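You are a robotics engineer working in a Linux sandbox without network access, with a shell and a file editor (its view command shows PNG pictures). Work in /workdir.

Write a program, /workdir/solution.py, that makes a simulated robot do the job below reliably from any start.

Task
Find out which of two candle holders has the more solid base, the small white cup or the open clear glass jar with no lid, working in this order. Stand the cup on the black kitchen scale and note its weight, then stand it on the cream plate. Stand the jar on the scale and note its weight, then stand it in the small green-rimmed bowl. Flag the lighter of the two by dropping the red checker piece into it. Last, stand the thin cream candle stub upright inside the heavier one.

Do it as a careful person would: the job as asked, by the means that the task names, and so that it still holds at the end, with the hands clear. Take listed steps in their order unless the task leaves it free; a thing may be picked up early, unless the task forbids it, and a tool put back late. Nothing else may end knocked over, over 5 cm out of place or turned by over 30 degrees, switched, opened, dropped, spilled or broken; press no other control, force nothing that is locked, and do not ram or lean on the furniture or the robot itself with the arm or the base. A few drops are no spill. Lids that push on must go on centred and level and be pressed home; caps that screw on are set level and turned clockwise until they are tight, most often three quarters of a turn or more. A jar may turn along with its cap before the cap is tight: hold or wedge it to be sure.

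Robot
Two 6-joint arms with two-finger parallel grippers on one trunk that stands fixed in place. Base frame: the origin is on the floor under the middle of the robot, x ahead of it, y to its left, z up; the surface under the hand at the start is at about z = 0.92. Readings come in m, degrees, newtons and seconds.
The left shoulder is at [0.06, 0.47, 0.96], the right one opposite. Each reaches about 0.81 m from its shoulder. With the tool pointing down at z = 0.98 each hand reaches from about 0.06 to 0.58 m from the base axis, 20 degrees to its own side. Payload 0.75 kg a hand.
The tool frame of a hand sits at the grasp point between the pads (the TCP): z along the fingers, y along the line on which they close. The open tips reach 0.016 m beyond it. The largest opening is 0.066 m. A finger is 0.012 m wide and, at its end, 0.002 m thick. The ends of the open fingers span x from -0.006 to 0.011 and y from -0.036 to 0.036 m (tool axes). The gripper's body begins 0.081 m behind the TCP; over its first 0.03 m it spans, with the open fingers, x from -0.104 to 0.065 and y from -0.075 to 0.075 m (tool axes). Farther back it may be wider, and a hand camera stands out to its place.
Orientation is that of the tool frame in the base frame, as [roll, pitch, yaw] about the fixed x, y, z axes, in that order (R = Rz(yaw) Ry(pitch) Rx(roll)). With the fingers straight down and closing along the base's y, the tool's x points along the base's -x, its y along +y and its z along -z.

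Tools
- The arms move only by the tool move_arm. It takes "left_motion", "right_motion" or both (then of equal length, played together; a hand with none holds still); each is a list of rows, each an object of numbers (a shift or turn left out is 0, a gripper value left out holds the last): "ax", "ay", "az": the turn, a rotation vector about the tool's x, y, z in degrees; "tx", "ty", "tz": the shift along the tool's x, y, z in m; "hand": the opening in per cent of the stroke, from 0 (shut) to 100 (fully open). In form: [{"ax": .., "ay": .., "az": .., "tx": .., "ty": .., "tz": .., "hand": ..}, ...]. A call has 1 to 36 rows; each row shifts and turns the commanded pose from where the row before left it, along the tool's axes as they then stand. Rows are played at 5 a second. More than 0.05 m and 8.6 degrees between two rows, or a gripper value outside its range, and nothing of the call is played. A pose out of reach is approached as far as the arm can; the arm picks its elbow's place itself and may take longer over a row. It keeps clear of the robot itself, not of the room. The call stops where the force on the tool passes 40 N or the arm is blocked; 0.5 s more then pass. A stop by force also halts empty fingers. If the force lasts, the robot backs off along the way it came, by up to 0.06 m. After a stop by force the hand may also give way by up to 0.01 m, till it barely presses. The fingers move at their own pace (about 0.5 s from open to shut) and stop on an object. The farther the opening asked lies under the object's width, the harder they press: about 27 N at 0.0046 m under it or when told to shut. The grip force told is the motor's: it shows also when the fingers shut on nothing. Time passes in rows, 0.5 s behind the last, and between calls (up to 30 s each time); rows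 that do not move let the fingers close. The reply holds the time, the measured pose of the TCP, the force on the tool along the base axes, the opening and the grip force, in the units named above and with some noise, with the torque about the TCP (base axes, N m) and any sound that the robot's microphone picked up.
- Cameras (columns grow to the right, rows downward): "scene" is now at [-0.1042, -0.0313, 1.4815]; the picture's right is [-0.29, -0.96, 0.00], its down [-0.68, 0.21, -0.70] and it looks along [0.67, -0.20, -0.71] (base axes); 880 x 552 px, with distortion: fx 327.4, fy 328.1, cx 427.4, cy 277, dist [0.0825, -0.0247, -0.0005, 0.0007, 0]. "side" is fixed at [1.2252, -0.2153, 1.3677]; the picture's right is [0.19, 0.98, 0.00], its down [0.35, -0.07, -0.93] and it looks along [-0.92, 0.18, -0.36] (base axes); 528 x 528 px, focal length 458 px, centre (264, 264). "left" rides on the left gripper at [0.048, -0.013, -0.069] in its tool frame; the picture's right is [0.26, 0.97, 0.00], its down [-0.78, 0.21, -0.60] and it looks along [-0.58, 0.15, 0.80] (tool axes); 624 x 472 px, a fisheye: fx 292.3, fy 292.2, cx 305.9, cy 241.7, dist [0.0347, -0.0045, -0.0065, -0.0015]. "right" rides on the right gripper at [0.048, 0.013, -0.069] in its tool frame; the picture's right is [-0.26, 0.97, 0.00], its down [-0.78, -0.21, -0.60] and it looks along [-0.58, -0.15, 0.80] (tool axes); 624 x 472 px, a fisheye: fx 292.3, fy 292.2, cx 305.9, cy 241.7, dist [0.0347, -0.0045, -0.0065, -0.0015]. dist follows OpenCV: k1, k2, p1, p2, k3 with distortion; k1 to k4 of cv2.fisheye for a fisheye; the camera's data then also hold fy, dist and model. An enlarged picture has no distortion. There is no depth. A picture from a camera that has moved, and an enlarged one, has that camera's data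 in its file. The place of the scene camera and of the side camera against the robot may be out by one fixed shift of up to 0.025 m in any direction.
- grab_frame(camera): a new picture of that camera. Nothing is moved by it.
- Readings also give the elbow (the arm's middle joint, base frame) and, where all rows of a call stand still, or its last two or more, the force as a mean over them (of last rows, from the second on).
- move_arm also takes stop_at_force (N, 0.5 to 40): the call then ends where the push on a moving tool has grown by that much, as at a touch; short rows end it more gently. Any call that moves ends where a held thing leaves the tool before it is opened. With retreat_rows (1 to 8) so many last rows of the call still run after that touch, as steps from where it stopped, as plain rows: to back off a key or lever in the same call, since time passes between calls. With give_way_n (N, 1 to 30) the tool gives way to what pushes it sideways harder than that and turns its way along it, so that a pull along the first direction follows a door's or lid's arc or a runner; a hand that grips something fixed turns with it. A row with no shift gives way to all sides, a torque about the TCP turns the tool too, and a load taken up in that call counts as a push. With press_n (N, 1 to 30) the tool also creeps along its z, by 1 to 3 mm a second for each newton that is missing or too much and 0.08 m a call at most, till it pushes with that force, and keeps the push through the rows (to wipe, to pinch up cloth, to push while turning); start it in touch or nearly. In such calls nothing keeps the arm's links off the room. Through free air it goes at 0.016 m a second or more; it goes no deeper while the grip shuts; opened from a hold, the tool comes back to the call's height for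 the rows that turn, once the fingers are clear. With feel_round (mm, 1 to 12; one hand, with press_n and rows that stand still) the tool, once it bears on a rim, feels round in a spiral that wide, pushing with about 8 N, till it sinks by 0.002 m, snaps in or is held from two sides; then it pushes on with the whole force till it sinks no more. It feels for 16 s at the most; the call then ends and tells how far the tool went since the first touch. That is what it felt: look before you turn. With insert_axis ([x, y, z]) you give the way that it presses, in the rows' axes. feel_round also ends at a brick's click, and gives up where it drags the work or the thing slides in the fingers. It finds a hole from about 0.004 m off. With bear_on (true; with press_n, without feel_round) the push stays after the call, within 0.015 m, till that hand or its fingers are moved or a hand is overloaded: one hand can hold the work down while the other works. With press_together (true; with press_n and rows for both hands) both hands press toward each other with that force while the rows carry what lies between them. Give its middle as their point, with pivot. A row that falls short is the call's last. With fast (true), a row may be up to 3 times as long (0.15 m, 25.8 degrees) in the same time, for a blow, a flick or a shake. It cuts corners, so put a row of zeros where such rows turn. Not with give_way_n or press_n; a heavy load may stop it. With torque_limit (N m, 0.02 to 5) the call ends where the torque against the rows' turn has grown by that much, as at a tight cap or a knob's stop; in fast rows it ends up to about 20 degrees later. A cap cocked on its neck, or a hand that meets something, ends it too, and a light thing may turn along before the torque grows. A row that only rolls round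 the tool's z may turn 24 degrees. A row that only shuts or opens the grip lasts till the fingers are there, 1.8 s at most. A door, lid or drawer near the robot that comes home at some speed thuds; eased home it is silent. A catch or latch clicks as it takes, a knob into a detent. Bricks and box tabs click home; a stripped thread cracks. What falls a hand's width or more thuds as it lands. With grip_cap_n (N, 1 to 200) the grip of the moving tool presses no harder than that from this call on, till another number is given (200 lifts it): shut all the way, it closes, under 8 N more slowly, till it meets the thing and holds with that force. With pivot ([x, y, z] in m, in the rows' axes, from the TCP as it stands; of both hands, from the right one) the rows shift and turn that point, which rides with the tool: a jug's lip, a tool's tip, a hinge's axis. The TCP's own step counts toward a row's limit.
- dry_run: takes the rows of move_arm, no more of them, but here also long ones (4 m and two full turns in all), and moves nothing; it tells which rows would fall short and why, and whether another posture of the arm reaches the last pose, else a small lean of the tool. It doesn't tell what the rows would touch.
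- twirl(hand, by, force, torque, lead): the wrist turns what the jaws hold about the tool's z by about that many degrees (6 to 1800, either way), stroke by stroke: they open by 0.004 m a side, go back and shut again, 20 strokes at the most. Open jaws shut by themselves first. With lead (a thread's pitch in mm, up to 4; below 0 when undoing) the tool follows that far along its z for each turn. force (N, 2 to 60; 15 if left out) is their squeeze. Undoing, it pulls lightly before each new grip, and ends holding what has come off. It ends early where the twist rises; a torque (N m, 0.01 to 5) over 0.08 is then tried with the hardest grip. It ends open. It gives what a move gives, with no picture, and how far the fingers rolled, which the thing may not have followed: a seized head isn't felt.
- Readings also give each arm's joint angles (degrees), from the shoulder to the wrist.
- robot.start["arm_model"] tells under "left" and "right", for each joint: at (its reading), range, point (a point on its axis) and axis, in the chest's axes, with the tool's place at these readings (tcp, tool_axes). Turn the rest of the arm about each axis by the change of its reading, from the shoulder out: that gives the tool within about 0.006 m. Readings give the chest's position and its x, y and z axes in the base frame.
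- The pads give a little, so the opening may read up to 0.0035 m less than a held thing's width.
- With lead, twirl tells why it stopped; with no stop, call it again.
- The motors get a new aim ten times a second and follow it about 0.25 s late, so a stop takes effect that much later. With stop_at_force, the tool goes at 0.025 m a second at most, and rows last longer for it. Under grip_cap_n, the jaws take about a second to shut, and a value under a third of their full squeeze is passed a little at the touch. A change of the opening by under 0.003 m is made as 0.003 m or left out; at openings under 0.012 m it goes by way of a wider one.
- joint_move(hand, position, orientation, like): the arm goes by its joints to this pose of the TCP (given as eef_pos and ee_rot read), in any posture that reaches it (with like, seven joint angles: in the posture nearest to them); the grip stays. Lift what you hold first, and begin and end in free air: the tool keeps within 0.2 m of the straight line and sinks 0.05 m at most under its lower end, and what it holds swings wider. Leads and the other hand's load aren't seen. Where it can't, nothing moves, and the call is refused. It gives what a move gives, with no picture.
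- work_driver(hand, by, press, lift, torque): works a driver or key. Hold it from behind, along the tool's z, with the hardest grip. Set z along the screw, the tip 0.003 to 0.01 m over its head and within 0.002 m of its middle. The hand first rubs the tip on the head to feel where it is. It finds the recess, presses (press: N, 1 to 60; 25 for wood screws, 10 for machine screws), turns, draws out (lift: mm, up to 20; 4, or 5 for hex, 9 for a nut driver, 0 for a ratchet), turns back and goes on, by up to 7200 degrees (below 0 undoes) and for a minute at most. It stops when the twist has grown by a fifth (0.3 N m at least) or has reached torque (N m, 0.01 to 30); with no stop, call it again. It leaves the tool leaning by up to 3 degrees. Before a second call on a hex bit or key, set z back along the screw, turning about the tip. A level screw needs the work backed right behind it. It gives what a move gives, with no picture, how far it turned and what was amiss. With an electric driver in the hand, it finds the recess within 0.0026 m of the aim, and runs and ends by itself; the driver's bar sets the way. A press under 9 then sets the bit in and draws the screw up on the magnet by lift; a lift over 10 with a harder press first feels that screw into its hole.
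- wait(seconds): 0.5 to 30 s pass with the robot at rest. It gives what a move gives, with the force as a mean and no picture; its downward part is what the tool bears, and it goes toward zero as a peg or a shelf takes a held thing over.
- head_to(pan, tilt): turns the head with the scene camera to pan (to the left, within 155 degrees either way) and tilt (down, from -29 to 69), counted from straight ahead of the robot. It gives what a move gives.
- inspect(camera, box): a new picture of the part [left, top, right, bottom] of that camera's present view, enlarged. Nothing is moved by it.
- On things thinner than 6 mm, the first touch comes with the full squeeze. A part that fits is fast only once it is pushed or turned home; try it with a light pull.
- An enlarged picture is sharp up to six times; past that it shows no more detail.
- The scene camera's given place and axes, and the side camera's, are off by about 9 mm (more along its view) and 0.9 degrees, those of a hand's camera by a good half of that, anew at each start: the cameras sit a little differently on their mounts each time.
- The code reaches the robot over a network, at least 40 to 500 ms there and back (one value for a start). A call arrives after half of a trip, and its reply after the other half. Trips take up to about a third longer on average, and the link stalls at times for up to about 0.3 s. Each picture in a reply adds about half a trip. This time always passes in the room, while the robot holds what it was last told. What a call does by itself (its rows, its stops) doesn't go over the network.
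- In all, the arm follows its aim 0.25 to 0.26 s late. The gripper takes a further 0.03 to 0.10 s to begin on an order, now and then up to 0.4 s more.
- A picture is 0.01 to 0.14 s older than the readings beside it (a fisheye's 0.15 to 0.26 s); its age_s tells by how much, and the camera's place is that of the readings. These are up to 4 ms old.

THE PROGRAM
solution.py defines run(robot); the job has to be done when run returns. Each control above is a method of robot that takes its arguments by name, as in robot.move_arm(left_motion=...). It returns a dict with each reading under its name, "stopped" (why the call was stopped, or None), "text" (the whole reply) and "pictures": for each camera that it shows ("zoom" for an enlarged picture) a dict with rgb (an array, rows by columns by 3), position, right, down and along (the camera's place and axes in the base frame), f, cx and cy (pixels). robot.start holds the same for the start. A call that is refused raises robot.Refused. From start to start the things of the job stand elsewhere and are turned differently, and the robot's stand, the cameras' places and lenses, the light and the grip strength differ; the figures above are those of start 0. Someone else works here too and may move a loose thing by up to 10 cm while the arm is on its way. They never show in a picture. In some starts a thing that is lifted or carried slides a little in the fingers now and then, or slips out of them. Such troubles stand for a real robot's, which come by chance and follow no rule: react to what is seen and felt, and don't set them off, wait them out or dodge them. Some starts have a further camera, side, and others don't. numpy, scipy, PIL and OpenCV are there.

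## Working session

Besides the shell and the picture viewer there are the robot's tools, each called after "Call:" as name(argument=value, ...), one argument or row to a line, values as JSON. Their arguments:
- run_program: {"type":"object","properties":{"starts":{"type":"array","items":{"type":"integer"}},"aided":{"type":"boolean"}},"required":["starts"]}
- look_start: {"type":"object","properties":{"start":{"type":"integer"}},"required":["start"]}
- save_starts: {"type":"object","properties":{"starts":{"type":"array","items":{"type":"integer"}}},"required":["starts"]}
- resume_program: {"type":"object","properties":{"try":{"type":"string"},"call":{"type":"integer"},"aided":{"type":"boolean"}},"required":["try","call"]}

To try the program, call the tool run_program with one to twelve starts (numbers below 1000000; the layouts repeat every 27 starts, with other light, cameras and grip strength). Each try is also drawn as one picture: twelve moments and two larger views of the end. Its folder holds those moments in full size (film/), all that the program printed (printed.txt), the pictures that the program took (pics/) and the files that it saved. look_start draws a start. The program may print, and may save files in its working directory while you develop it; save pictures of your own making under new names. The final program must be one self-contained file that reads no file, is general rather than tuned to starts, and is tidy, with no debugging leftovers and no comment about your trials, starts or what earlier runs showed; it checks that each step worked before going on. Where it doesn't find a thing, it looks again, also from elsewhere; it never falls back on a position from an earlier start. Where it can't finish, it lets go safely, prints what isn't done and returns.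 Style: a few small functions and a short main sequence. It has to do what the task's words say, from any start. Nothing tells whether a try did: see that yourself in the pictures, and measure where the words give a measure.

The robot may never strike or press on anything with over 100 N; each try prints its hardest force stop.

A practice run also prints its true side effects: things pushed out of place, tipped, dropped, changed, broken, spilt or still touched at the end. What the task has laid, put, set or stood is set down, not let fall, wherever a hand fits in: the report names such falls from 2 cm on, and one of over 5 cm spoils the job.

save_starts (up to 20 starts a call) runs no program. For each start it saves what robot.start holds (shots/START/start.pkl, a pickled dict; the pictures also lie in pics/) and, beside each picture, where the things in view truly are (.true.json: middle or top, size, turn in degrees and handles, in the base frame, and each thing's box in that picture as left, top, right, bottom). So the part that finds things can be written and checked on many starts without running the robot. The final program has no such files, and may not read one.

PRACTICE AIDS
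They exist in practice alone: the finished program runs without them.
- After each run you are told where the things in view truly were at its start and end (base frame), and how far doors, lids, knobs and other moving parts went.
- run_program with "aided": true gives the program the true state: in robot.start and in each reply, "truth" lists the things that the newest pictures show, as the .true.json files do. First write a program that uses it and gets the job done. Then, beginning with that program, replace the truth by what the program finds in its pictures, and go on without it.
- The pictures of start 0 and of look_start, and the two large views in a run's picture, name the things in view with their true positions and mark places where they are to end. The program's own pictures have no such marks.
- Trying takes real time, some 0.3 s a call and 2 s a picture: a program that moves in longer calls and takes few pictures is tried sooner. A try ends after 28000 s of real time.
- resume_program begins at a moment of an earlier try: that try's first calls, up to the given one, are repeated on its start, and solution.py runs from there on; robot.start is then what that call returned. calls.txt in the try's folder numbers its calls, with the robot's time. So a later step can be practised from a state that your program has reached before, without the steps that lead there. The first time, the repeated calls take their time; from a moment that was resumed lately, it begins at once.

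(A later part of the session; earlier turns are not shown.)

```bash
cd /workdir; ls; ls dev; wc -l dev/main.py; sed -n 1,330p dev/main.py
```

```text
debug.txt
dev
pics
runs
shots
solution.py
start0
view
aided.py
arm.py
cal.pkl
common.py
ed.py
geo.py
glyphs.pkl
hand.py
hand2.py
hand3.py
main.py
main_v1.py
main_v2.py
main_v3.py
main_v4.py
mont.py
ov.py
rec.py
rec2.py
seg.sh
show.py
t_bias.py
t_close.py
t_col.py
t_design.py
t_disp.py
t_false.py
t_fing.py
t_fing2.py
t_j.py
t_lag.py
t_looks.py
t_ocr.py
t_path.py
t_plan.py
t_plan2.py
t_q.py
t_refit.py
t_scale.py
t_scene.py
t_shape.py
t_slide.py
tr.py
vision.py
why.sh
886 dev/main.py
"""Weighs the cup and the jar, flags the lighter with the checker and stands the candle in the heavier.

Things are found by fitting their outlines to the edges in a picture: roughly with the head's
camera, finely with the hand's. A thing's place is the middle of its top. Units: m and radians.
"""
from collections import namedtuple
from contextlib import suppress
from copy import copy
from dataclasses import dataclass
from itertools import product

import cv2
import numpy as np
from numpy.linalg import norm
from scipy import ndimage
from scipy.optimize import least_squares
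from scipy.spatial.transform import Rotation

TABLE = 0.92
AREA_MIDDLE, AREA_HALF = np.array([0.49, -0.07, TABLE]), np.array([0.3, 0.5, 0])
UP = np.array([0.0, 0.0, 1.0])
LEVEL, ANY_LEAN = Rotation.identity(), (1.75, 1.75, 0)
ATTEMPTS = 6
RNG = np.random.default_rng(0)
SHARES = np.linspace(0.04, 0.96, 12)
CIRCLE = np.c_[np.cos(2 * np.pi * SHARES), np.sin(2 * np.pi * SHARES), 0 * SHARES]

# For each joint: how far it sags, its play from friction, how far its reading may be off, and how
# far it is kept from the ends of its range.
SAG = np.radians([0, -1.6, -0.4, 0, -0.15, 0])
PLAY = np.radians([0.11, 1.0, 0.4, 0.1, 0.18, 0.12])
DOUBT = np.radians([1.5, 0.7, 1.0, 3.0, 2.0, 3.0])
MARGINS = np.radians([10, 10, 10, 40, 10, 25])
VIEWS = ((0, 0.7), (0.45, 0.8), (0.45, 0.95), (-0.45, 0.8), (-0.45, 0.95))

# In the tool frame: where the fingers nip, the camera, a finger's outline and corners, the hand.
NIP, CAMERA = np.array([0.0026, 0, 0.0135]), np.array([0.048, 0, -0.069])
FINGER_OUTLINE = np.array([[-0.0149, 0.0035, -0.0185], [-0.0022, 0, 0.0165], [0.0074, 0, 0.0165],
                           [0.0074, 0.0024, 0.0165], [0.0145, 0.0172, -0.0185]])
FINGER_CORNERS = np.array([[x, y, 0.0165 - back] for back in (0, 0.012, 0.025, 0.04, 0.06)
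                           for x in (-0.0022 - 0.36 * back, 0.0074 + 0.25 * back)
                           for y in (0.1 * back, 0.0024 + 0.42 * back)])
HAND_BODY = np.array([[x, y, z] for x, half, z in ((0.064, 0.025, -0.068), (0.025, 0.075, -0.075),
                                                   (-0.025, 0.075, -0.075), (-0.104, 0.025, -0.081),
                                                   *((0.035, 0.035, -back) for back in (0.1, 0.13, 0.16, 0.19)))
                      for y in np.linspace(-half, half, 7)])

GLYPHS = """
.+###+. ..##+.. .+###+. .+###+. ...+##. +#####+ .+###+. ####### .+###+. .+###+. .###+##
+##+##+ ####+.. +##+### +##+##+ ...###. +#++++. +##++#+ +++++## +##.+#+ ###+##+ ##+.+##
##+..## +.+#+.. ++...## ++...## ..####. +#+.... ##..... ....##. ##...## ##...## ##...##
##...## ..+#+.. ....+## ....##. .+#.##. +#####+ ##+##+. ...+#+. .##+##. ##...## ##...##
##...## ..+#+.. ...+##. ..+##+. .#+.##. +#+.+## ###+##+ ...##.. .#####. +##+### ##...##
##...## ..+#+.. ..##+.. ....+#+ ##..##. .....## ##...## ..##+.. +#+..## .+##+## +######
##+..## ..+#+.. .##+... ++...## ####### ++...## ##...## ..##... ##...## .....## ..+..##
+##+##+ ..###.. ###+++. ###+### ....##. ###+##+ +##+### .+##... +#+.+## +#++##. .#+.+#+
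.+###+. ####### ####### .+###+. ....##. .+###+. .+###+. .+#+... .+###+. .+###+. .+###+."""

# Mixes of red, green and blue in which a thing stands out from what is around it.
PALE, CREAM, RED, DARK = (-0.4, 0, 1), (0.1, 0, 0.8), (0.6, -1, 0), (-0.4, 0, 0)

# A curve on a round thing, each value given for both ends. Its angle from the side that faces the
# camera is `graze` times the angle of the silhouette plus `turn`. It is shifted outward in the
# picture by `swell`; `sign` tells whether the tint rises (1) or falls (-1) inward, or either (0).
Curve = namedtuple("Curve", "radius height graze turn swell sign", defaults=(0, 0, 0, 1))
# Where the fingers nip (ahead, aside, up from the top), their opening before and after in per
# cent, the least width that they read when they hold, and how much the grip is disliked.
Grip = namedtuple("Grip", "spot opening release least_width cost")
Fit = namedtuple("Fit", "match top rot")


class Setback(Exception):
    """A step did not work out."""


@dataclass(eq=False)
class Thing:
    """A round thing."""

    name: str
    height: float
    radius: float
    tint: tuple
    least_by_head: float  # the match from which on it counts as seen
    least_by_hand: float
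    curves: list = ()
    floor: float = 0  # height of the surface on which it takes other things
    mouth: float = 0  # radius within which it takes them
    grips: list = ()
    handle: list = ()  # points along it, from the top
    clear: bool = False
    lookalike: "Thing" = None
    top: np.ndarray = None
    rot: Rotation = LEVEL
    under: "Thing" = None

    @property
    def leans(self):
        return slant(self.rot)[1] > 0.1

    def spot(self, points):
        return self.top + np.reshape(points, (-1, 3)) @ self.rot.as_matrix().T

    def seat(self):
        """The point on which another thing is to stand."""
        return self.top + UP * (self.floor - self.height)

    def rims(self):
        return self.spot([CIRCLE * self.radius - UP * down for down in (0, self.height)])

    def distance(self, points, hollow=False, core=(0, 0)):
        """How far points are from the body, solid or with a cone-shaped hollow; negative inside it."""
        local = (points - self.top) @ self.rot.as_matrix()
        out, up = norm(np.maximum(abs(local[..., :2]) - core, 0), axis=-1), local[..., 2] + self.height
        outside = np.maximum(out - self.radius, abs(up - self.height / 2) - self.height / 2)
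        wall = np.arctan2(self.height - self.floor, self.radius - self.mouth)
        inside = np.minimum(up - self.floor, (up - self.floor) * np.cos(wall) + (self.mouth - out) * np.sin(wall))
        return np.maximum(outside, inside) if hollow else outside

    def is_beneath(self, point):
        return self.mouth > 0 and not self.leans and self.distance(np.r_[point[:2], self.top[2] - 0.005]) < 0

    def outline(self, x, y, z):
        """Points by view, curve and point, seen from these places; their swell and sign.

        A curve that is out of sight shrinks to a point.
        """
        ends = np.array([[np.broadcast_to(value, 2) for value in curve] for curve in self.curves])
        radius, height, graze, turn, swell, sign = (ends[..., :1] + np.diff(ends) * SHARES).swapaxes(0, 1)
        silhouette = np.arccos(np.minimum(radius / np.hypot(x, y), 0.6))
        angle = np.arctan2(y, x) + graze * silhouette + turn * (self.clear | (z > 0.002))
        return radius * np.exp(1j * np.float32(angle)), height - self.height, swell, sign


class Scale(Thing):
    """A flat slab with a display near its front edge."""

    HALF, PAN, DISPLAY, DISPLAY_HALF = (0.11, 0.085), 0.018, -0.086, (0.0126, 0.0303)

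    def seat(self):
        return self.spot([self.PAN, 0, 0])[0]

    def distance(self, points, hollow=False, core=HALF):
        return super().distance(points, False, core)

    def outline(self, x, y, z):
        """The display, and those edges of the slab that do not show its side and shadow."""
        normals = 1j ** np.arange(4)[:, None]
        square = normals * (1 + 1.7j * (SHARES - 0.5))
        slab, display = (square.real * a + 1j * square.imag * b for a, b in (self.HALF, self.DISPLAY_HALF))
        sharp = x * normals.real + y * normals.imag < 0.15
        edges = np.concatenate(np.broadcast_arrays(slab * sharp, display + self.DISPLAY), axis=1)
        return edges, 0, 0, np.repeat([[1], [-1]], 4, axis=0)


def ring(radius, height, sign, swell=0):
    return [Curve(radius, height, 0, half, swell, sign) for half in ((-np.pi, 0), (0, np.pi))]


def drum(radii, heights):
    """The near edge of the base, one side, the far edge of the top and the other side."""
    return [Curve(radii[0], heights[0], (-1, 1)), Curve(radii, heights, 1),
            Curve(radii[1], heights[1], (1, -1), (0, 2 * np.pi)), Curve(radii[::-1], heights[::-1], -1)]


def describe_things():
    beads = [curve for height in (0.0875, 0.0823, 0.0775, 0.002) for sign in (1, -1)
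             for curve in ring(0.028, height, sign, 0.0014 * sign)]
    wick = [Curve(0, (0.063, 0.069), swell=0.0007 * sign, sign=-sign) for sign in (1, -1)]
    astride = [Grip((-short, 0, -depth), 100, 100, 0.054, cost)
               for short, depth, cost in ((0, 0.022, 0), (0, 0.012, 0.25), (0.007, 0.008, 1))]
    handle = [[0.045, 0, -0.011], [0.058, 0, -0.014], [0.065, 0, -0.025], [0.058, 0, -0.039]]
    scale = Scale("scale", 0.018, 0.002, DARK, 0.3, 0.3, floor=0.018, mouth=0.07)
    plate = Thing("plate", 0.024, 0.1, PALE, 0.33, 0.25, ring(0.099, 0.022, 1), floor=0.005, mouth=0.06)
    bowl = Thing("bowl", 0.045, 0.061, CREAM, 0.25, 0.24, ring(0.057, 0.045, 1) + ring(0.061, 0.044, 0),
                 floor=0.007, mouth=0.055)
    cup = Thing("cup", 0.058, 0.0312, PALE, 0.33, 0.27, drum((0.0297, 0.0312), (0, 0.058)) + ring(0.0272, 0.058, -1),
                floor=0.006, mouth=0.0272, grips=astride, handle=handle, lookalike=bowl)
    jar = Thing("jar", 0.089, 0.034, PALE, 0.14, 0.2, beads, floor=0.004, mouth=0.0245,
                grips=[Grip((0, 0, -0.012), 100, 100, 0.048, 0)], clear=True, lookalike=cup)
    checker = Thing("checker", 0.009, 0.015, RED, 0.33, 0.22, drum((0.0146, 0.0146), (0.001, 0.0075))[::2],
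                    grips=[Grip((0, 0, -0.0035), 75, 53, 0.023, 0)])
    candle = Thing("candle", 0.063, 0.0093, PALE, 0.3, 0.27,
                   drum((0.009, 0.009), (0, 0.0625)) + [Curve(0.0088, 0.063, (-1, 1), sign=0)] + wick,
                   grips=[Grip((0, 0, -0.014), 70, 46, 0.013, 0)])
    return [scale, plate, bowl, cup, jar, checker, candle]


def heading(yaw):
    return Rotation.from_rotvec(UP * yaw)


def pointing(yaw, tilt):
    """The tool leaning from straight down toward the yaw, its fingers closing level."""
    return Rotation.from_euler("ZY", [yaw, np.pi - tilt])


def slant(rot):
    """Toward which yaw a turned thing leans, and how far."""
    x, y, z = rot.apply(UP)
    return np.arctan2(y, x), np.arctan2(np.hypot(x, y), z)


def way_out(rot):
    """The line along which a hand comes and goes, scaled to a unit of height."""
    return UP - rot.apply(UP) * [1, 1, 0] / max(-rot.apply(UP)[2] - 0.1, 0.6)


def hover(pos, rot, least=0.08):
    """The point on the way out at which the hand is above all that stands on the table."""
    return pos + way_out(rot) * max(least, TABLE + 0.15 - pos[2])


def fingers(width):
    return [(FINGER_CORNERS + [0, width / 2, 0]) * [1, side, 1] for side in (1, -1)]


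def search(score, spread, tries):
    """Differential evolution for the best score within plus or minus the spread."""
    pool = RNG.uniform(-1, 1, (tries, len(spread))) * spread
    marks = np.concatenate([score(part) for part in np.array_split(pool, tries // 500)])
    best = np.argsort(-marks)[:120]
    pool, marks = pool[best], marks[best]
    for _ in range(90):
        leaders = pool[RNG.choice(np.argsort(-marks)[:20], len(pool))]
        step = leaders - pool + RNG.permutation(pool) - RNG.permutation(pool)
        trial = np.clip(pool + RNG.uniform(0.1, 0.9, (len(pool), 1)) * step, -spread, spread)
        fresh = score(trial)
        better = fresh > marks
        pool[better], marks[better] = trial[better], fresh[better]
    return pool[marks.argmax()], marks.max()


class View:
    """A picture with its camera. Colours are judged against the wood of the table."""

    def __init__(self, picture):
        self.picture = picture
        self.eye = np.array(picture["position"])
        self.axes = np.array([picture[key] for key in ("right", "down", "along")])
        rgb = np.float32(picture["rgb"]) + 1
        warmth = rgb[..., 1] - rgb[..., 2]
        wood = np.median(rgb[warmth >= np.percentile(warmth, 88)], axis=0)
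        red, green, blue = cv2.split(cv2.GaussianBlur(rgb / wood, None, 1) + 0.05)
        self.colour = rgb / wood[0]
        self.redder = np.clip((0.92 - green / red) / 0.15, 0, 1)
        self.greyer = np.clip((blue / red - 1.15) / 0.35, 0, 1)

    def project(self, points):
        """Pixels as complex numbers: column + 1j * row."""
        lens = self.picture
        fisheye = lens.get("model") == "fisheye"
        x, y, z = np.tensordot(np.float32(self.axes), np.float32(points - self.eye), (1, -1))
        off = np.hypot(x, y) + 1e-9
        slope = np.arctan2(off, z) if fisheye else off / np.maximum(z, 0.01)
        terms = np.float32([1, *lens.get("dist", [])[:4 if fisheye else 2]])
        gain = slope * np.polyval(terms[::-1], slope ** 2) / off
        return lens["cx"] + lens["f"] * gain * x + 1j * (lens["cy"] + lens.get("fy", lens["f"]) * gain * y)

    @staticmethod
    def sample(image, pixels):
        return cv2.remap(image, np.float32(pixels.real), np.float32(pixels.imag), cv2.INTER_LINEAR)

    def without(self, points):
        """The same view, disregarding the part that the points span."""
        view, pixels = copy(self), self.project(points)
        hull = cv2.convexHull(np.int32(np.c_[pixels.real, pixels.imag]))
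        view.greyer = cv2.polylines(cv2.fillConvexPoly(self.greyer.copy(), hull, 0), [hull], True, 0, 14)
        return view

    def hide_unchanged(self, earlier):
        change = abs(cv2.GaussianBlur(self.colour - earlier.colour, None, 2)).max(-1)
        changed = cv2.dilate(change, np.ones((15, 15))) > 0.08
        self.greyer, self.redder = self.greyer * changed, self.redder * changed

    def edges(self, tint):
        """Two fields of edge directions: the slope of the tint, and that of any colour, unsigned."""
        down, right = np.gradient(cv2.GaussianBlur(self.colour, None, 1.2), axis=(0, 1))
        slope = right + 1j * down
        fields = (slope @ np.float32(tint), 0.01), ((slope ** 2).sum(-1), 0.015 ** 2)
        likely = cv2.dilate(self.redder if tint == RED else self.greyer, np.ones((9, 9)))
        sharp = np.dstack([likely * field / (cv2.dilate(abs(field), np.ones((7, 7))) + faint)
                           for field, faint in fields]).view(np.float32)
        return 0.75 * (sharp + cv2.GaussianBlur(sharp, None, 4))

    def match(self, edges, points, swell=0, sign=1):
        """How well each set of curves lies on the edges, up to about 1."""
        pixels = self.project(points)
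        along = np.gradient(pixels, axis=-1)
        inward = -1j * along / (abs(along) + 1e-6)
        pixels = pixels - inward * swell * self.picture["f"] / norm(points[:, :, :1] - self.eye, axis=-1)
        seen = self.sample(edges, pixels.reshape(len(points), -1)).view(np.complex64).reshape(*pixels.shape, 2)
        return ((0.62 * sign * seen[..., 0] + 0.38 * seen[..., 1] * inward.conj()) * inward.conj()).real.mean((1, 2))

    def find(self, thing, top, shifts, turns=(0, 0, 0), rot=LEVEL):
        """The thing's best pose within shifts and turns of a guess, along its axes and about its middle."""
        edges, half = self.edges(thing.tint), UP * thing.height / 2

        def place(poses):
            turned = Rotation.from_rotvec(poses[..., 3:])
            return top + rot.apply(poses[..., :3] + turned.apply(half) - half), rot * turned

        def score(poses):
            tops, rots = place(poses)
            tops, matrices = tops[:, None, None], rots.as_matrix()[:, None]
            flat, rise, swell, sign = thing.outline(*np.moveaxis((self.eye - tops) @ matrices, -1, 0))
            points = np.stack(np.broadcast_arrays(flat.real, flat.imag, rise), -1)
            return self.match(edges, tops + points @ matrices.swapaxes(2, 3), swell, sign)

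        pose, match = search(score, np.r_[shifts, turns], 40000 if max(shifts) > 0.03 else 8000)
        return Fit(match, *place(pose))

    def at_height(self, point, height):
        """The point at that height on the same line of sight."""
        return self.eye + (point - self.eye) * (height - self.eye[2]) / (point[2] - self.eye[2])

    def with_handle(self, cup):
        """The cup's turn, rolled about its axis to where the handle shows."""
        rots = [cup.rot * heading(turn) for turn in np.radians(np.arange(0, 360, 4))]
        arcs = np.array([cup.top + rot.apply(cup.handle) for rot in rots])
        paleness = self.sample(cv2.GaussianBlur(self.colour @ np.float32(PALE), None, 1.5), self.project(arcs))
        return rots[np.argmax(paleness.min(1) + 0.3 * paleness.mean(1))]

    def text(self, middle, rot):
        """The dark characters on a light display that lies level around the middle."""
        down, right = np.mgrid[-0.022:0.022:0.0002, -0.04:0.04:0.0002]
        points = middle - np.dstack([down, right, 0 * down]) @ rot.as_matrix().T
        grey = cv2.GaussianBlur(self.sample(self.picture["rgb"][..., 1], self.project(points)), None, 1.5)
        lit = cv2.threshold(grey, 0, 1, cv2.THRESH_OTSU)[1] > 0
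        ink = ndimage.binary_fill_holes(lit) & ~lit
```

```bash
cd /workdir; sed -n 330,640p dev/main.py
```

```text
        ink = ndimage.binary_fill_holes(lit) & ~lit
        boxes = sorted(ndimage.find_objects(ndimage.label(ink)[0]), key=lambda box: box[1].start)
        return "".join(character(ink[box]) for box in boxes if ink[box].sum() > 150)


def character(ink):
    glyphs = np.array([[".+#".index(dot) / 2 for dot in row] for row in GLYPHS.split()]).reshape(9, -1, 7)
    dots = cv2.resize(np.float32(ink), (7, 9), interpolation=cv2.INTER_AREA)
    errors = ((glyphs - dots[:, None]) ** 2).mean((0, 2))
    return "0123456789g"[errors.argmin()] if errors.min() < 0.07 else "?"


class Joints:
    """An arm's geometry, in the terms of its own readings."""

    def __init__(self, start, side):
        model = start["arm_model"][side]
        chain = np.array([*model["point"][1::2], model["tcp"]])
        self.shoulder = chain[0] + start["chest position"]
        self.links = norm(np.diff(chain, axis=0), axis=1)
        self.ranges = np.radians(np.delete(model["range"], 2, 0)).T

    def pose(self, angles):
        upper, fore = Rotation.from_euler("ZY", [angles[:2], [angles[0], angles[1] + angles[2]]])
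        tool = fore * Rotation.from_euler("ZYZ", angles[3:])
        return self.shoulder + self.links @ [link.apply(UP) for link in (upper, fore, tool)], tool

    def angles(self, pos, rot):
        upper, fore, tool = self.links
        wrist = pos - tool * rot.apply(UP) - self.shoulder
        yaw = np.arctan2(wrist[1], wrist[0])
        elbow = np.arccos(np.clip((wrist @ wrist - upper ** 2 - fore ** 2) / (2 * upper * fore), -1, 1))
        lean = np.arctan2(norm(wrist[:2]), wrist[2]) - np.angle(upper + fore * np.exp(1j * elbow))
        hand = Rotation.from_euler("ZY", [yaw, lean + elbow]).inv() * rot
        return np.r_[yaw, lean, elbow, hand.as_euler("ZYZ")]

    def span(self, angles):
        """How far the wrist is from the upright axis of the shoulder."""
        return self.links[:2] @ np.sin(np.cumsum(angles[1:3]))

    def strain(self, angles):
        """Grows as the hand turns aside and as the arm nears a singular posture or a joint's end."""
        beyond = abs(angles - np.clip(angles, self.ranges[0] + MARGINS, self.ranges[1] - MARGINS))
        singular = np.maximum([1 - angles[2], 0.28 - angles[4], 0.14 - self.span(angles)], 0)
        aside = np.arccos(np.clip(Rotation.from_euler("ZYZ", angles[3:]).as_matrix()[1, 1], -1, 1))
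        return singular ** 2 @ [10, 100, 2000] + 0.4 * aside + 20 * beyond.sum()

    def slack(self, angles):
        """Sag and play of each joint; the shoulder's grow with the reach."""
        lever = np.array([1, self.span(angles) / 0.45, 1, 1, 1, 1])
        return lever * SAG, (0.25 + 0.75 * abs(lever)) * PLAY

    def aim(self, angles, drag):
        """What to command for the joints to rest at the angles, coming from the side told by drag."""
        sag, play = self.slack(angles)
        return angles + sag + play * drag


class Arm:
    """An arm and its camera. Its poses are the readings corrected by what that camera has shown."""

    def __init__(self, robot, side):
        self.robot, self.side, self.joints = robot, side, Joints(robot.start, side)
        self.reply, self.drag, self.least_width = robot.start, np.zeros(6), None
        self.bias, self.offset, self.camera_shift = np.zeros(6), np.zeros(3), np.zeros(3)

    @property
    def reading(self):
        turns = self.reply[self.side + "_ee_rot"]
        return np.array(self.reply[self.side + "_eef_pos"]), Rotation.from_euler("xyz", turns, degrees=True)

    @property
    def posture(self):
        return self.joints.angles(*self.reading)

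    @property
    def pos(self):
        return self.pose(self.posture)[0]

    @property
    def rot(self):
        return self.pose(self.posture)[1]

    @property
    def width(self):
        return self.reply[self.side + "_grip_width"]

    def pose(self, angles):
        pos, rot = self.joints.pose(angles + self.bias)
        return pos + self.offset, rot

    def angles(self, pos, rot):
        return self.joints.angles(pos - self.offset, rot) - self.bias

    def bearing(self, point):
        x, y, _ = point - self.offset - self.joints.shoulder
        return np.arctan2(y, x)

    def play(self, rows):
        """Plays the rows and makes sure that what is to be held is between the fingers."""
        try:
            self.reply = self.robot.move_arm(**{self.side + "_motion": rows + [{"tx": 0}]})
        except self.robot.Refused as refusal:
            raise Setback(f"a move was refused ({refusal})") from refusal
        if self.least_width and self.width < self.least_width:
            self.least_width = None
            raise Setback(f"the {self.side} hand has lost its hold")

    def grip(self, opening, least_width=None):
        self.least_width = least_width
        self.play([{"hand": opening}])

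    def course(self, from_pos, from_rot, to_pos, to_rot, count):
        """Poses along a straight line, on which the hand turns as evenly moved joints would turn it."""
        postures = np.linspace(self.angles(from_pos, from_rot), self.angles(to_pos, to_rot), count)
        return [(pos, self.pose(angles)[1]) for pos, angles in zip(np.linspace(from_pos, to_pos, count), postures)]

    def move(self, pos, rot, speed=0.1):
        """One straight move that allows for sag and friction."""
        rots = Rotation.concatenate([turned for _, turned in self.course(self.pos, self.rot, pos, rot, 13)])
        turn = 12 * (rots[:-1].inv() * rots[1:]).magnitude().max()
        count = min(36, 2 + int(max(5 * norm(pos - self.pos) / speed, turn / 0.08)))
        postures = [self.angles(*pose) for pose in self.course(self.pos, self.rot, pos, rot, count)]
        drag, aim, rows = self.drag, self.joints.aim(postures[0], self.drag), []
        for before, angles in zip(postures, postures[1:]):
            from_pos, from_rot = self.joints.pose(aim)
            drag = np.clip(drag + (angles - before) / 0.001, -1, 1)
            aim = self.joints.aim(angles, drag)
            to_pos, to_rot = self.joints.pose(aim)
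            step = np.r_[from_rot.inv().apply(to_pos - from_pos), (from_rot.inv() * to_rot).as_rotvec(degrees=True)]
            rows.append(dict(zip(("tx", "ty", "tz", "ax", "ay", "az"), step.tolist())))
        try:
            self.play(rows)
        finally:
            sag, play = self.joints.slack(self.posture)
            self.drag = -sag / play if self.reply["stopped"] else np.clip((aim - self.posture - sag) / play, -1, 1)

    def reach(self, pos, rot, speed=0.05, tolerance=0.002):
        """Moves to the pose and corrects what is left, most finely along the line of the fingers."""
        self.move(pos, rot, speed)
        aside, pushed, allowed = rot.apply([0, 1, 0]), 0, 0.009 + 2 * tolerance
        for corrections_left in range(4, -1, -1):
            left = pos - self.pos
            pushed = 0 if self.reply["stopped"] or "out of reach" in self.reply["text"] else pushed + left
            if norm(left) > allowed:
                self.move(self.pos - np.clip(pushed, -0.04, 0.04), self.rot)
                raise Setback(f"the {self.side} hand is held up on its way")
            across = aside * (aside @ left)
            step = across * (norm(across) > tolerance / 3) + (left - across) * (norm(left - across) > tolerance)
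            if not (step.any() and corrections_left):
                return
            allowed = max(0.004 + 2 * tolerance, 0.8 * norm(left))
            self.move(self.pos + step, self.rot, speed)

    def touch_down(self, expected):
        """Sinks in small steps until the hand is borne up; above the expected height it takes more convincing."""
        start, rot, lag = self.pos, self.rot, 0
        while self.pos[2] > expected - 0.02:
            height = self.pos[2]
            self.move(np.r_[start[:2], height - 0.0025], rot)
            sunk = height - self.pos[2]
            lag = lag + 0.0025 - max(sunk, 0) if sunk < 0.0015 else 0
            if lag > np.clip(0.6 * (height - expected), 0.0035, 0.014):
                return
        raise Setback(f"nothing bears up the {self.side} hand")

    def go_home(self):
        """Rises clear of the table and gets out of the head's view."""
        pos, rot = self.joints.shoulder + [0.25, 0, 0.2], pointing(0, 0.15)
        self.move(hover(self.pos, self.rot, 0), self.rot)
        self.move(pos, rot, 0.15)
        if norm(self.pos - pos) > 0.04:
            like = np.insert(np.degrees(self.joints.angles(pos, rot)), 2, 0)
            self.reply = self.robot.joint_move(hand=self.side, position=pos.tolist(), like=like.tolist(),
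                                               orientation=rot.as_euler("xyz", degrees=True).tolist())

    def view(self, hide_fingers=True):
        view = View(self.robot.grab_frame(camera=self.side)["pictures"][self.side])
        pos, rot = self.reading
        turn = self.rot * rot.inv()
        view.eye = self.pos + turn.apply(view.eye - pos) + self.rot.apply(self.camera_shift)
        view.axes = turn.apply(view.axes)
        for finger in fingers(self.width) if hide_fingers else []:
            view = view.without(self.pos + self.rot.apply(finger))
        return view

    def look(self, thing, spread):
        """Measures anew where a thing is."""
        rise = min(spread, 0.015) if thing.leans or thing.name != "candle" else 0
        lean = 0.25 if thing.leans else 0.02
        fit = self.view().find(thing, thing.top, (spread, spread, rise), (lean, lean, 0), thing.rot)
        if fit.match < thing.least_by_hand:
            raise Setback(f"the {thing.name} is not where it was")
        thing.top, thing.rot = fit.top, fit.rot if thing.leans else thing.rot

    def find_camera(self):
        """Finds the camera's true place on the hand from the outline of the open fingers."""
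        lines = (FINGER_OUTLINE + [0, self.width / 2, 0])[[[1, 0], [2, 1], [4, 3]]]
        lines = np.concatenate([lines, lines[:, ::-1] * [1, -1, 1]])
        points = np.linspace(lines[:, 0], lines[:, 1], 16, axis=1)
        for yaw in (0.4, -0.4, 0):
            view, axes = self.view(hide_fingers=False), self.rot.as_matrix().T
            edges = view.edges(DARK)
            shift, match = search(lambda shifts: view.match(edges, (points - shifts[:, None, None]) @ axes + self.pos),
                                  np.full(3, 0.02), 30000)
            if match > 0.5:
                self.camera_shift = shift
                return
            self.move(self.pos, pointing(yaw, 0))
        raise Setback(f"the {self.side} camera does not show the fingers")

    def calibrate(self, scale):
        """Finds the errors of the joints' readings, and the shift to the head's camera, from views of the scale."""
        sightings = []

        def misfit(errors):
            self.bias, self.offset = errors[:6] * DOUBT, errors[6:] * [0.02, 0.02, 0]
            gaps = [errors]
            for posture, top, rot in sightings:
                pos, hand = self.pose(posture)
                gaps += [(pos + hand.apply(top) - scale.top) / 0.003, (hand * rot * scale.rot.inv()).as_rotvec() / 0.015]
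            return np.concatenate(gaps)

        for swing, tilt in VIEWS:
            rot = pointing(self.bearing(scale.top) + swing, tilt)
            self.move(scale.top + way_out(rot) * 0.15, rot, 0.15)
            fit = self.view().find(scale, scale.top, (0.07, 0.07, 0.03), (0.16,) * 3, scale.rot)
            if fit.match > scale.least_by_hand:
                sightings.append((self.posture, self.rot.inv().apply(fit.top - self.pos), self.rot.inv() * fit.rot))
                misfit(least_squares(misfit, np.zeros(9), loss="soft_l1").x)
        if not sightings:
            raise Setback(f"the {self.side} camera does not show the scale")


class Table:
    """The things of the job as the head's camera sees them."""

    def __init__(self, robot, arms):
        self.robot, self.arms, self.things = robot, arms, describe_things()
        self.eye_rise, self.whole = 0, None
        robot.head_to(pan=0, tilt=45)
        self.wide = View(robot.grab_frame(camera="scene")["pictures"]["scene"])

    def others(self, thing):
        return [other for other in self.things if other is not thing and other.top is not None]

    def zoom(self, middle=AREA_MIDDLE + UP * 0.04, half=AREA_HALF * 0.85 + UP * 0.06):
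        pixels = self.wide.project(middle + np.array(list(product((-1, 0, 1), repeat=3))) * half)
        rows, columns, _ = self.wide.colour.shape
        box = np.clip([pixels.real.min(), pixels.imag.min(), pixels.real.max(), pixels.imag.max()],
                      0, [columns - 1, rows - 1] * 2)
        view = View(self.robot.inspect(camera="scene", box=[int(edge) for edge in box])["pictures"]["zoom"])
        view.eye = view.eye + UP * self.eye_rise
        return view

    def views(self):
        """Pictures of the table: the whole of it, then its halves, then from each hand."""
        self.whole = self.zoom()
        yield self.whole
        for side in (1, -1):
            yield self.zoom(AREA_MIDDLE + [0, 0.22 * side, 0.04], [0.3, 0.3, 0.06])
        for arm in self.arms:
            rot = pointing(arm.bearing(AREA_MIDDLE), 0.5)
            arm.reach(AREA_MIDDLE + way_out(rot) * 0.22 - rot.apply(UP) * [0.15, 0.15, 0], rot, 0.15, 0.02)
            view = arm.view()
            arm.go_home()
            yield view

    def survey(self, *needed):
        """Finds all that stands anew, and looks further for as long as a needed thing is missing."""
        missing = [thing for thing in self.things if not thing.leans]
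        for view in self.views():
            missing = [thing for thing in missing if not self.locate(view, thing) and thing in needed]
            if not missing:
                return
        raise Setback("cannot find the " + " or the ".join(thing.name for thing in missing))

    def locate(self, view, thing):
        """Finds a standing thing; a match where it was before counts for more."""
        rise, turns = (0.035, (0, 0, 0.2)) if isinstance(thing, Scale) else (0.018, (0, 0, 0))
        if thing.lookalike in self.others(thing):
            view = view.without(thing.lookalike.rims())
        fit = view.find(thing, AREA_MIDDLE + UP * thing.height, AREA_HALF + UP * rise, turns)
        if thing.top is not None:
            nearby = view.find(thing, thing.top, (0.025, 0.025, rise), turns)
            fit = nearby._replace(match=1.3 * nearby.match) if 1.3 * nearby.match > fit.match else fit
        if fit.match < thing.least_by_head:
            return False
        if isinstance(thing, Scale) and thing.top is None:
            self.eye_rise = TABLE + thing.height - fit.top[2]
            view.eye, fit = view.eye + UP * self.eye_rise, fit._replace(top=fit.top + UP * self.eye_rise)
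        self.settle(view, thing, fit)
        return True

    def settle(self, view, thing, fit):
        """Slides a found thing along the line of sight until it rests on what is beneath it."""
        _, lean = slant(fit.rot)
        half = fit.rot.apply(UP * thing.height / 2)
        rise = abs(half[2]) + thing.radius * np.sin(lean)
        middle, thing.under = view.at_height(fit.top - half, TABLE + rise), None
        for other in self.others(thing):
            resting = view.at_height(middle, other.seat()[2] + rise)
            if other.mouth > thing.radius and other.is_beneath(resting):
                seated = norm((resting - other.seat())[:2]) < other.mouth - thing.radius + 0.005
                middle, thing.under = resting, other if seated and lean < 0.1 else None
        thing.top, thing.rot = middle + half, fit.rot
        if thing.handle:
            thing.rot = view.with_handle(thing)

    def trace(self, thing):
        """Looks closely at where the table has changed, for a thing that may have fallen over."""
```

```bash
cd /workdir; sed -n 640,1000p dev/main.py
```

```text
        """Looks closely at where the table has changed, for a thing that may have fallen over."""
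        view = self.zoom()
        view.hide_unchanged(self.whole)
        fit = view.find(thing, AREA_MIDDLE + UP * thing.height, AREA_HALF, ANY_LEAN)
        top, rot = (fit.top, fit.rot) if fit.match > thing.least_by_head / 2 else (thing.top, thing.rot)
        top = top + (UP - rot.apply(UP)) * thing.height / 2
        view = self.zoom(top - UP * thing.height / 2, [0.14, 0.14, 0.02])
        upright, free = (view.find(thing, top, (0.04, 0.04, 0.02), turns) for turns in ((0, 0, 0), ANY_LEAN))
        fallen = free.match > max(1.2 * upright.match, thing.least_by_head)
        self.settle(view, thing, free if fallen else upright)

    def confirm(self, place):
        """Makes sure that a place is still there, with the arm over it."""
        fit = self.zoom(place.top, [0.2, 0.2, 0]).find(place, place.top, (0.015, 0.01, 0.012), rot=place.rot)
        if fit.match < place.least_by_hand:
            raise Setback(f"the {place.name} is not where it was")

    def read(self, scale):
        """The weight in grams, once the display has shown the same twice running."""
        middle, last = scale.spot([scale.DISPLAY, 0, 0])[0], None
        for _ in range(ATTEMPTS):
            text = self.zoom(middle, [0.04, 0.06, 0]).text(middle, scale.rot)
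            grams = int(text[:-1]) if text[:-1].isdigit() and text.endswith("g") else None
            if grams and last and abs(grams - last) <= 1:
                return grams
            last = grams
            self.robot.wait(seconds=1)
        raise Setback("the scale shows no steady weight")


class Carry:
    """One way of taking a thing to a place: which arm, which grip, and how the hand is turned."""

    def __init__(self, table, thing, place, arm, grip, tilt):
        self.table, self.thing, self.place, self.arm, self.grip = table, thing, place, arm, grip
        self.hold = NIP - pointing(0, tilt).inv().apply(grip.spot)
        self.narrow = place.mouth < 0.06
        self.pick_rot = self.put_rot = pointing(0, tilt)
        self.cost = grip.cost + 0.8 * tilt + 40 * self.narrow * max(0, tilt - 0.75) ** 2

    def hand_at(self, top, rot):
        return top - rot.apply(self.hold)

    def hand_points(self, top, rot, opening):
        return self.hand_at(top, rot) + rot.apply(np.vstack(fingers(0.00066 * opening) + [HAND_BODY]))

    def least_lift(self, rot):
        """How far the hand has to be above its grip for the camera to look over the thing's top."""
        return rot.apply(self.hold - CAMERA - self.arm.camera_shift)[2] + 0.016

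    def goal(self):
        """Where the thing's top is to be let go, and whether the fingers get deep enough to stand it."""
        top = self.place.seat() + UP * self.thing.height
        dip = (self.place.mouth - self.thing.radius - 0.009) / 0.42
        short = self.place.top[2] - dip - (top[2] + self.grip.spot[2])
        return top + UP * max(short, 0), short <= 0

    def trouble(self, top, rot, opening, handle):
        """How awkward a pose of the hand is for the arm, and how near it comes to anything."""
        pos = self.hand_at(top, rot)
        angles = [self.arm.angles(stage, rot) for stage in (pos, pos + UP * 0.05, hover(pos, rot))]
        points = np.vstack([self.hand_points(top + way_out(rot) * lift, rot, opening) for lift in (0.05, 0.025, 0)])
        gaps = [other.distance(points, other.is_beneath(top)).min() - 0.012 for other in self.table.others(self.thing)]
        gaps += [norm(points - point, axis=1).min() - 0.022 for point in handle]
        gaps += [points[-len(HAND_BODY):, 2].min() - TABLE - 0.012, 3 * (points[:, 2].min() - TABLE - 0.001)]
        return max(map(self.arm.joints.strain, angles)) + (min(0, *gaps) / 0.008) ** 2

    def best_turn(self, top, lean, rot, opening, handle=()):
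        """Swings the hand about the thing's axis to where it has least trouble, which adds to the cost."""
        base = Rotation.from_euler("ZY", lean or (self.arm.bearing(top), 0))
        rots = [base * heading(swing) * rot for swing in np.radians(range(0, 360, 10) if lean else range(-60, 61, 10))]
        troubles = [self.trouble(top, rot, opening, handle) for rot in rots]
        self.cost += min(troubles)
        return rots[np.argmin(troubles)]

    def work_out(self):
        """Chooses the hand's turn at both ends; gives the whole cost."""
        thing, grip = self.thing, self.grip
        lean = slant(thing.rot) if thing.leans else None
        self.pick_rot = self.best_turn(thing.top, lean, self.pick_rot, grip.opening, thing.spot(thing.handle))
        self.put_rot = self.best_turn(self.goal()[0], None, self.put_rot, grip.release)
        return self.cost

    def pick(self):
        """Comes down in stages, looking at the thing from each, and grips it."""
        arm, thing, rot = self.arm, self.thing, self.pick_rot
        depth = thing.radius if thing.leans else -self.grip.spot[2]
        arm.reach(hover(self.hand_at(thing.top, rot), rot), rot, 0.15, 0.01)
        arm.look(thing, 0.045)
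        arm.grip(self.grip.opening)
        for lift in max(depth + 0.018, self.least_lift(rot) + 0.004), depth / 2:
            if lift > self.least_lift(rot):
                arm.reach(self.hand_at(thing.top, rot) + way_out(rot) * [0.6, 0.6, 1] * lift, rot)
                arm.look(thing, 0.012)
        arm.reach(self.hand_at(thing.top, rot), rot)
        arm.grip(0, self.grip.least_width)
        self.hold[::2] = arm.rot.inv().apply(thing.top - arm.pos)[::2]

    def travel(self, goal, rot):
        """Brings the thing over the goal, as low as is safe, and round what is tall rather than over it."""
        arm, thing, end = self.arm, self.thing, self.hand_at(goal, rot)
        load = self.pick_rot.inv().apply(np.vstack([thing.rims(), thing.spot(thing.handle)]) - thing.top)
        shape = np.vstack([load + self.hold, HAND_BODY, *fingers(arm.width)])

        def clear_height(corner):
            poses = [(pos, arm.rot) for pos in np.linspace(arm.pos, corner, 6)]
            poses += arm.course(corner, arm.rot, end, rot, 30)
            swept = np.vstack([pos * [1, 1, 0] + turned.apply(shape) for pos, turned in poses])
            height = max(arm.pos[2], end[2], TABLE - swept[:, 2].min()) + 0.015
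            while any(other.distance(swept + UP * height).min() < 0.014 for other in self.table.others(thing)):
                height += 0.003
            return height

        corners = [arm.pos, *(arm.pos + 0.04 * CIRCLE[CIRCLE @ (end - arm.pos) > 0])]
        corner = min(corners, key=lambda point: clear_height(point) + 0.5 * norm(point - arm.pos))
        height = clear_height(corner)
        for pos, turned in (arm.pos, arm.rot), (corner, arm.rot), (end, rot):
            arm.reach(np.r_[pos[:2], height], turned, 0.08, 0.004)

    def level(self):
        """Measures how the thing hangs in the fingers; gives the hand's turn at which it is upright."""
        arm, thing = self.arm, self.thing
        top, (x, y, _) = arm.pos + arm.rot.apply(self.hold), arm.rot.apply([0, 1, 0])
        if thing.mouth and self.least_lift(arm.rot) < 0:
            upright = heading(np.arctan2(-x, y))
            fit = arm.view().find(thing, top, (0.012, 0.004, 0.012), (0.1, 0.35, 0), upright)
            if fit.match > thing.least_by_hand:
                self.hold = arm.rot.inv().apply(fit.top - arm.pos)
                if slant(fit.rot)[1] > 0.05:
                    return upright * fit.rot.inv() * arm.rot
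        return arm.rot

    def lower(self, rot, goal, stand=True):
        """Brings the thing straight down to the goal."""
        arm, pos = self.arm, self.hand_at(goal, rot)
        arm.reach(np.r_[pos[:2], arm.pos[2]], rot, tolerance=0.003)
        arm.reach(pos + UP * (0.012 if stand else 0), rot, tolerance=0.003)
        if stand:
            arm.touch_down(pos[2])

    def let_go(self):
        arm = self.arm
        arm.grip(max(self.grip.release, min(100, arm.width / 0.00066)))
        arm.move(arm.pos + way_out(arm.rot) * 0.05, arm.rot, 0.04)
        arm.grip(100)

    def put(self):
        thing, place = self.thing, self.place
        self.travel(self.goal()[0], self.put_rot)
        if self.narrow:
            self.arm.look(place, 0.04)
        elif place in self.table.things:
            self.table.confirm(place)
        self.lower(self.level(), *self.goal())
        self.let_go()
        slack = place.mouth - thing.radius + 0.004
        fit = self.arm.view().find(thing, place.seat() + UP * thing.height, (slack, slack, 0.006), (0.06, 0.06, 0))
        thing.top, thing.rot = fit.top, LEVEL
        if fit.match < thing.least_by_hand:
            raise Setback(f"the {thing.name} is not seen at the {place.name}")

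    def back_out(self):
        """Sets what is still held down where it was, or failing that where it is, and lets go."""
        arm, thing = self.arm, self.thing
        try:
            if arm.least_width:
                self.travel(thing.top, self.pick_rot)
                self.lower(self.pick_rot, thing.top)
        except Setback:
            with suppress(Setback):
                if arm.least_width:
                    arm.touch_down(self.hand_at(thing.top, arm.rot)[2])
        self.let_go()

    def run(self):
        """Does the carry and tells whether it worked."""
        try:
            self.pick()
            self.put()
            done = True
        except Setback as setback:
            print(f"Looking again: {setback}.")
            self.back_out()
            done = False
        self.arm.go_home()
        return done


def plan(table, thing, place):
    """The best carry, or None if no arm reaches both ends."""
    options = product(table.arms, thing.grips, np.radians(range(6, 80, 4)))
    best = min((Carry(table, thing, place, *option) for option in options), key=Carry.work_out)
    return best if best.cost < 9 else None


def bring(table, thing, place):
    """Takes the thing to the place. Where one carry can't do that, it is first stood somewhere handy."""
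    table.survey(thing, place)
    foot = np.r_[thing.top[:2], TABLE]
    stopover = table.things[0] if thing.mouth else Thing("table", 0, 0, DARK, 0, 0, mouth=0.06, top=foot)
    for _ in range(ATTEMPTS):
        if thing.under is place:
            return
        carry = plan(table, thing, place) or plan(table, thing, stopover)
        if carry is None:
            raise Setback(f"the {thing.name} is out of reach")
        if not carry.run():
            table.trace(thing)
        elif carry.place is place:
            return
        table.survey(thing, place)
    raise Setback(f"the {thing.name} did not get to the {place.name}")


def get_ready(robot):
    arms = [Arm(robot, side) for side in ("left", "right")]
    for arm in arms:
        arm.go_home()
        arm.grip(100)
        arm.find_camera()
    table = Table(robot, arms)
    table.survey(table.things[0])
    for arm in arms:
        arm.calibrate(table.things[0])
        arm.go_home()
    return table


def run(robot):
    to_do = ["weigh the cup and stand it on the plate", "weigh the jar and stand it in the bowl",
             "drop the checker into the lighter", "stand the candle in the heavier"]
    try:
        table = get_ready(robot)
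        scale, plate, bowl, cup, jar, checker, candle = table.things
        grams = {}
        for holder, place in (cup, plate), (jar, bowl):
            bring(table, holder, scale)
            grams[holder] = table.read(scale)
            print(f"The {holder.name} weighs {grams[holder]} g.")
            bring(table, holder, place)
            to_do.pop(0)
        for thing, holder in zip((checker, candle), sorted(grams, key=grams.get)):
            bring(table, thing, holder)
            to_do.pop(0)
        print(f"The {max(grams, key=grams.get).name} has the more solid base.")
    except (Setback, robot.Refused) as setback:
        print(f"Stopped: {setback}. Not done: {'; '.join(to_do)}.")
```

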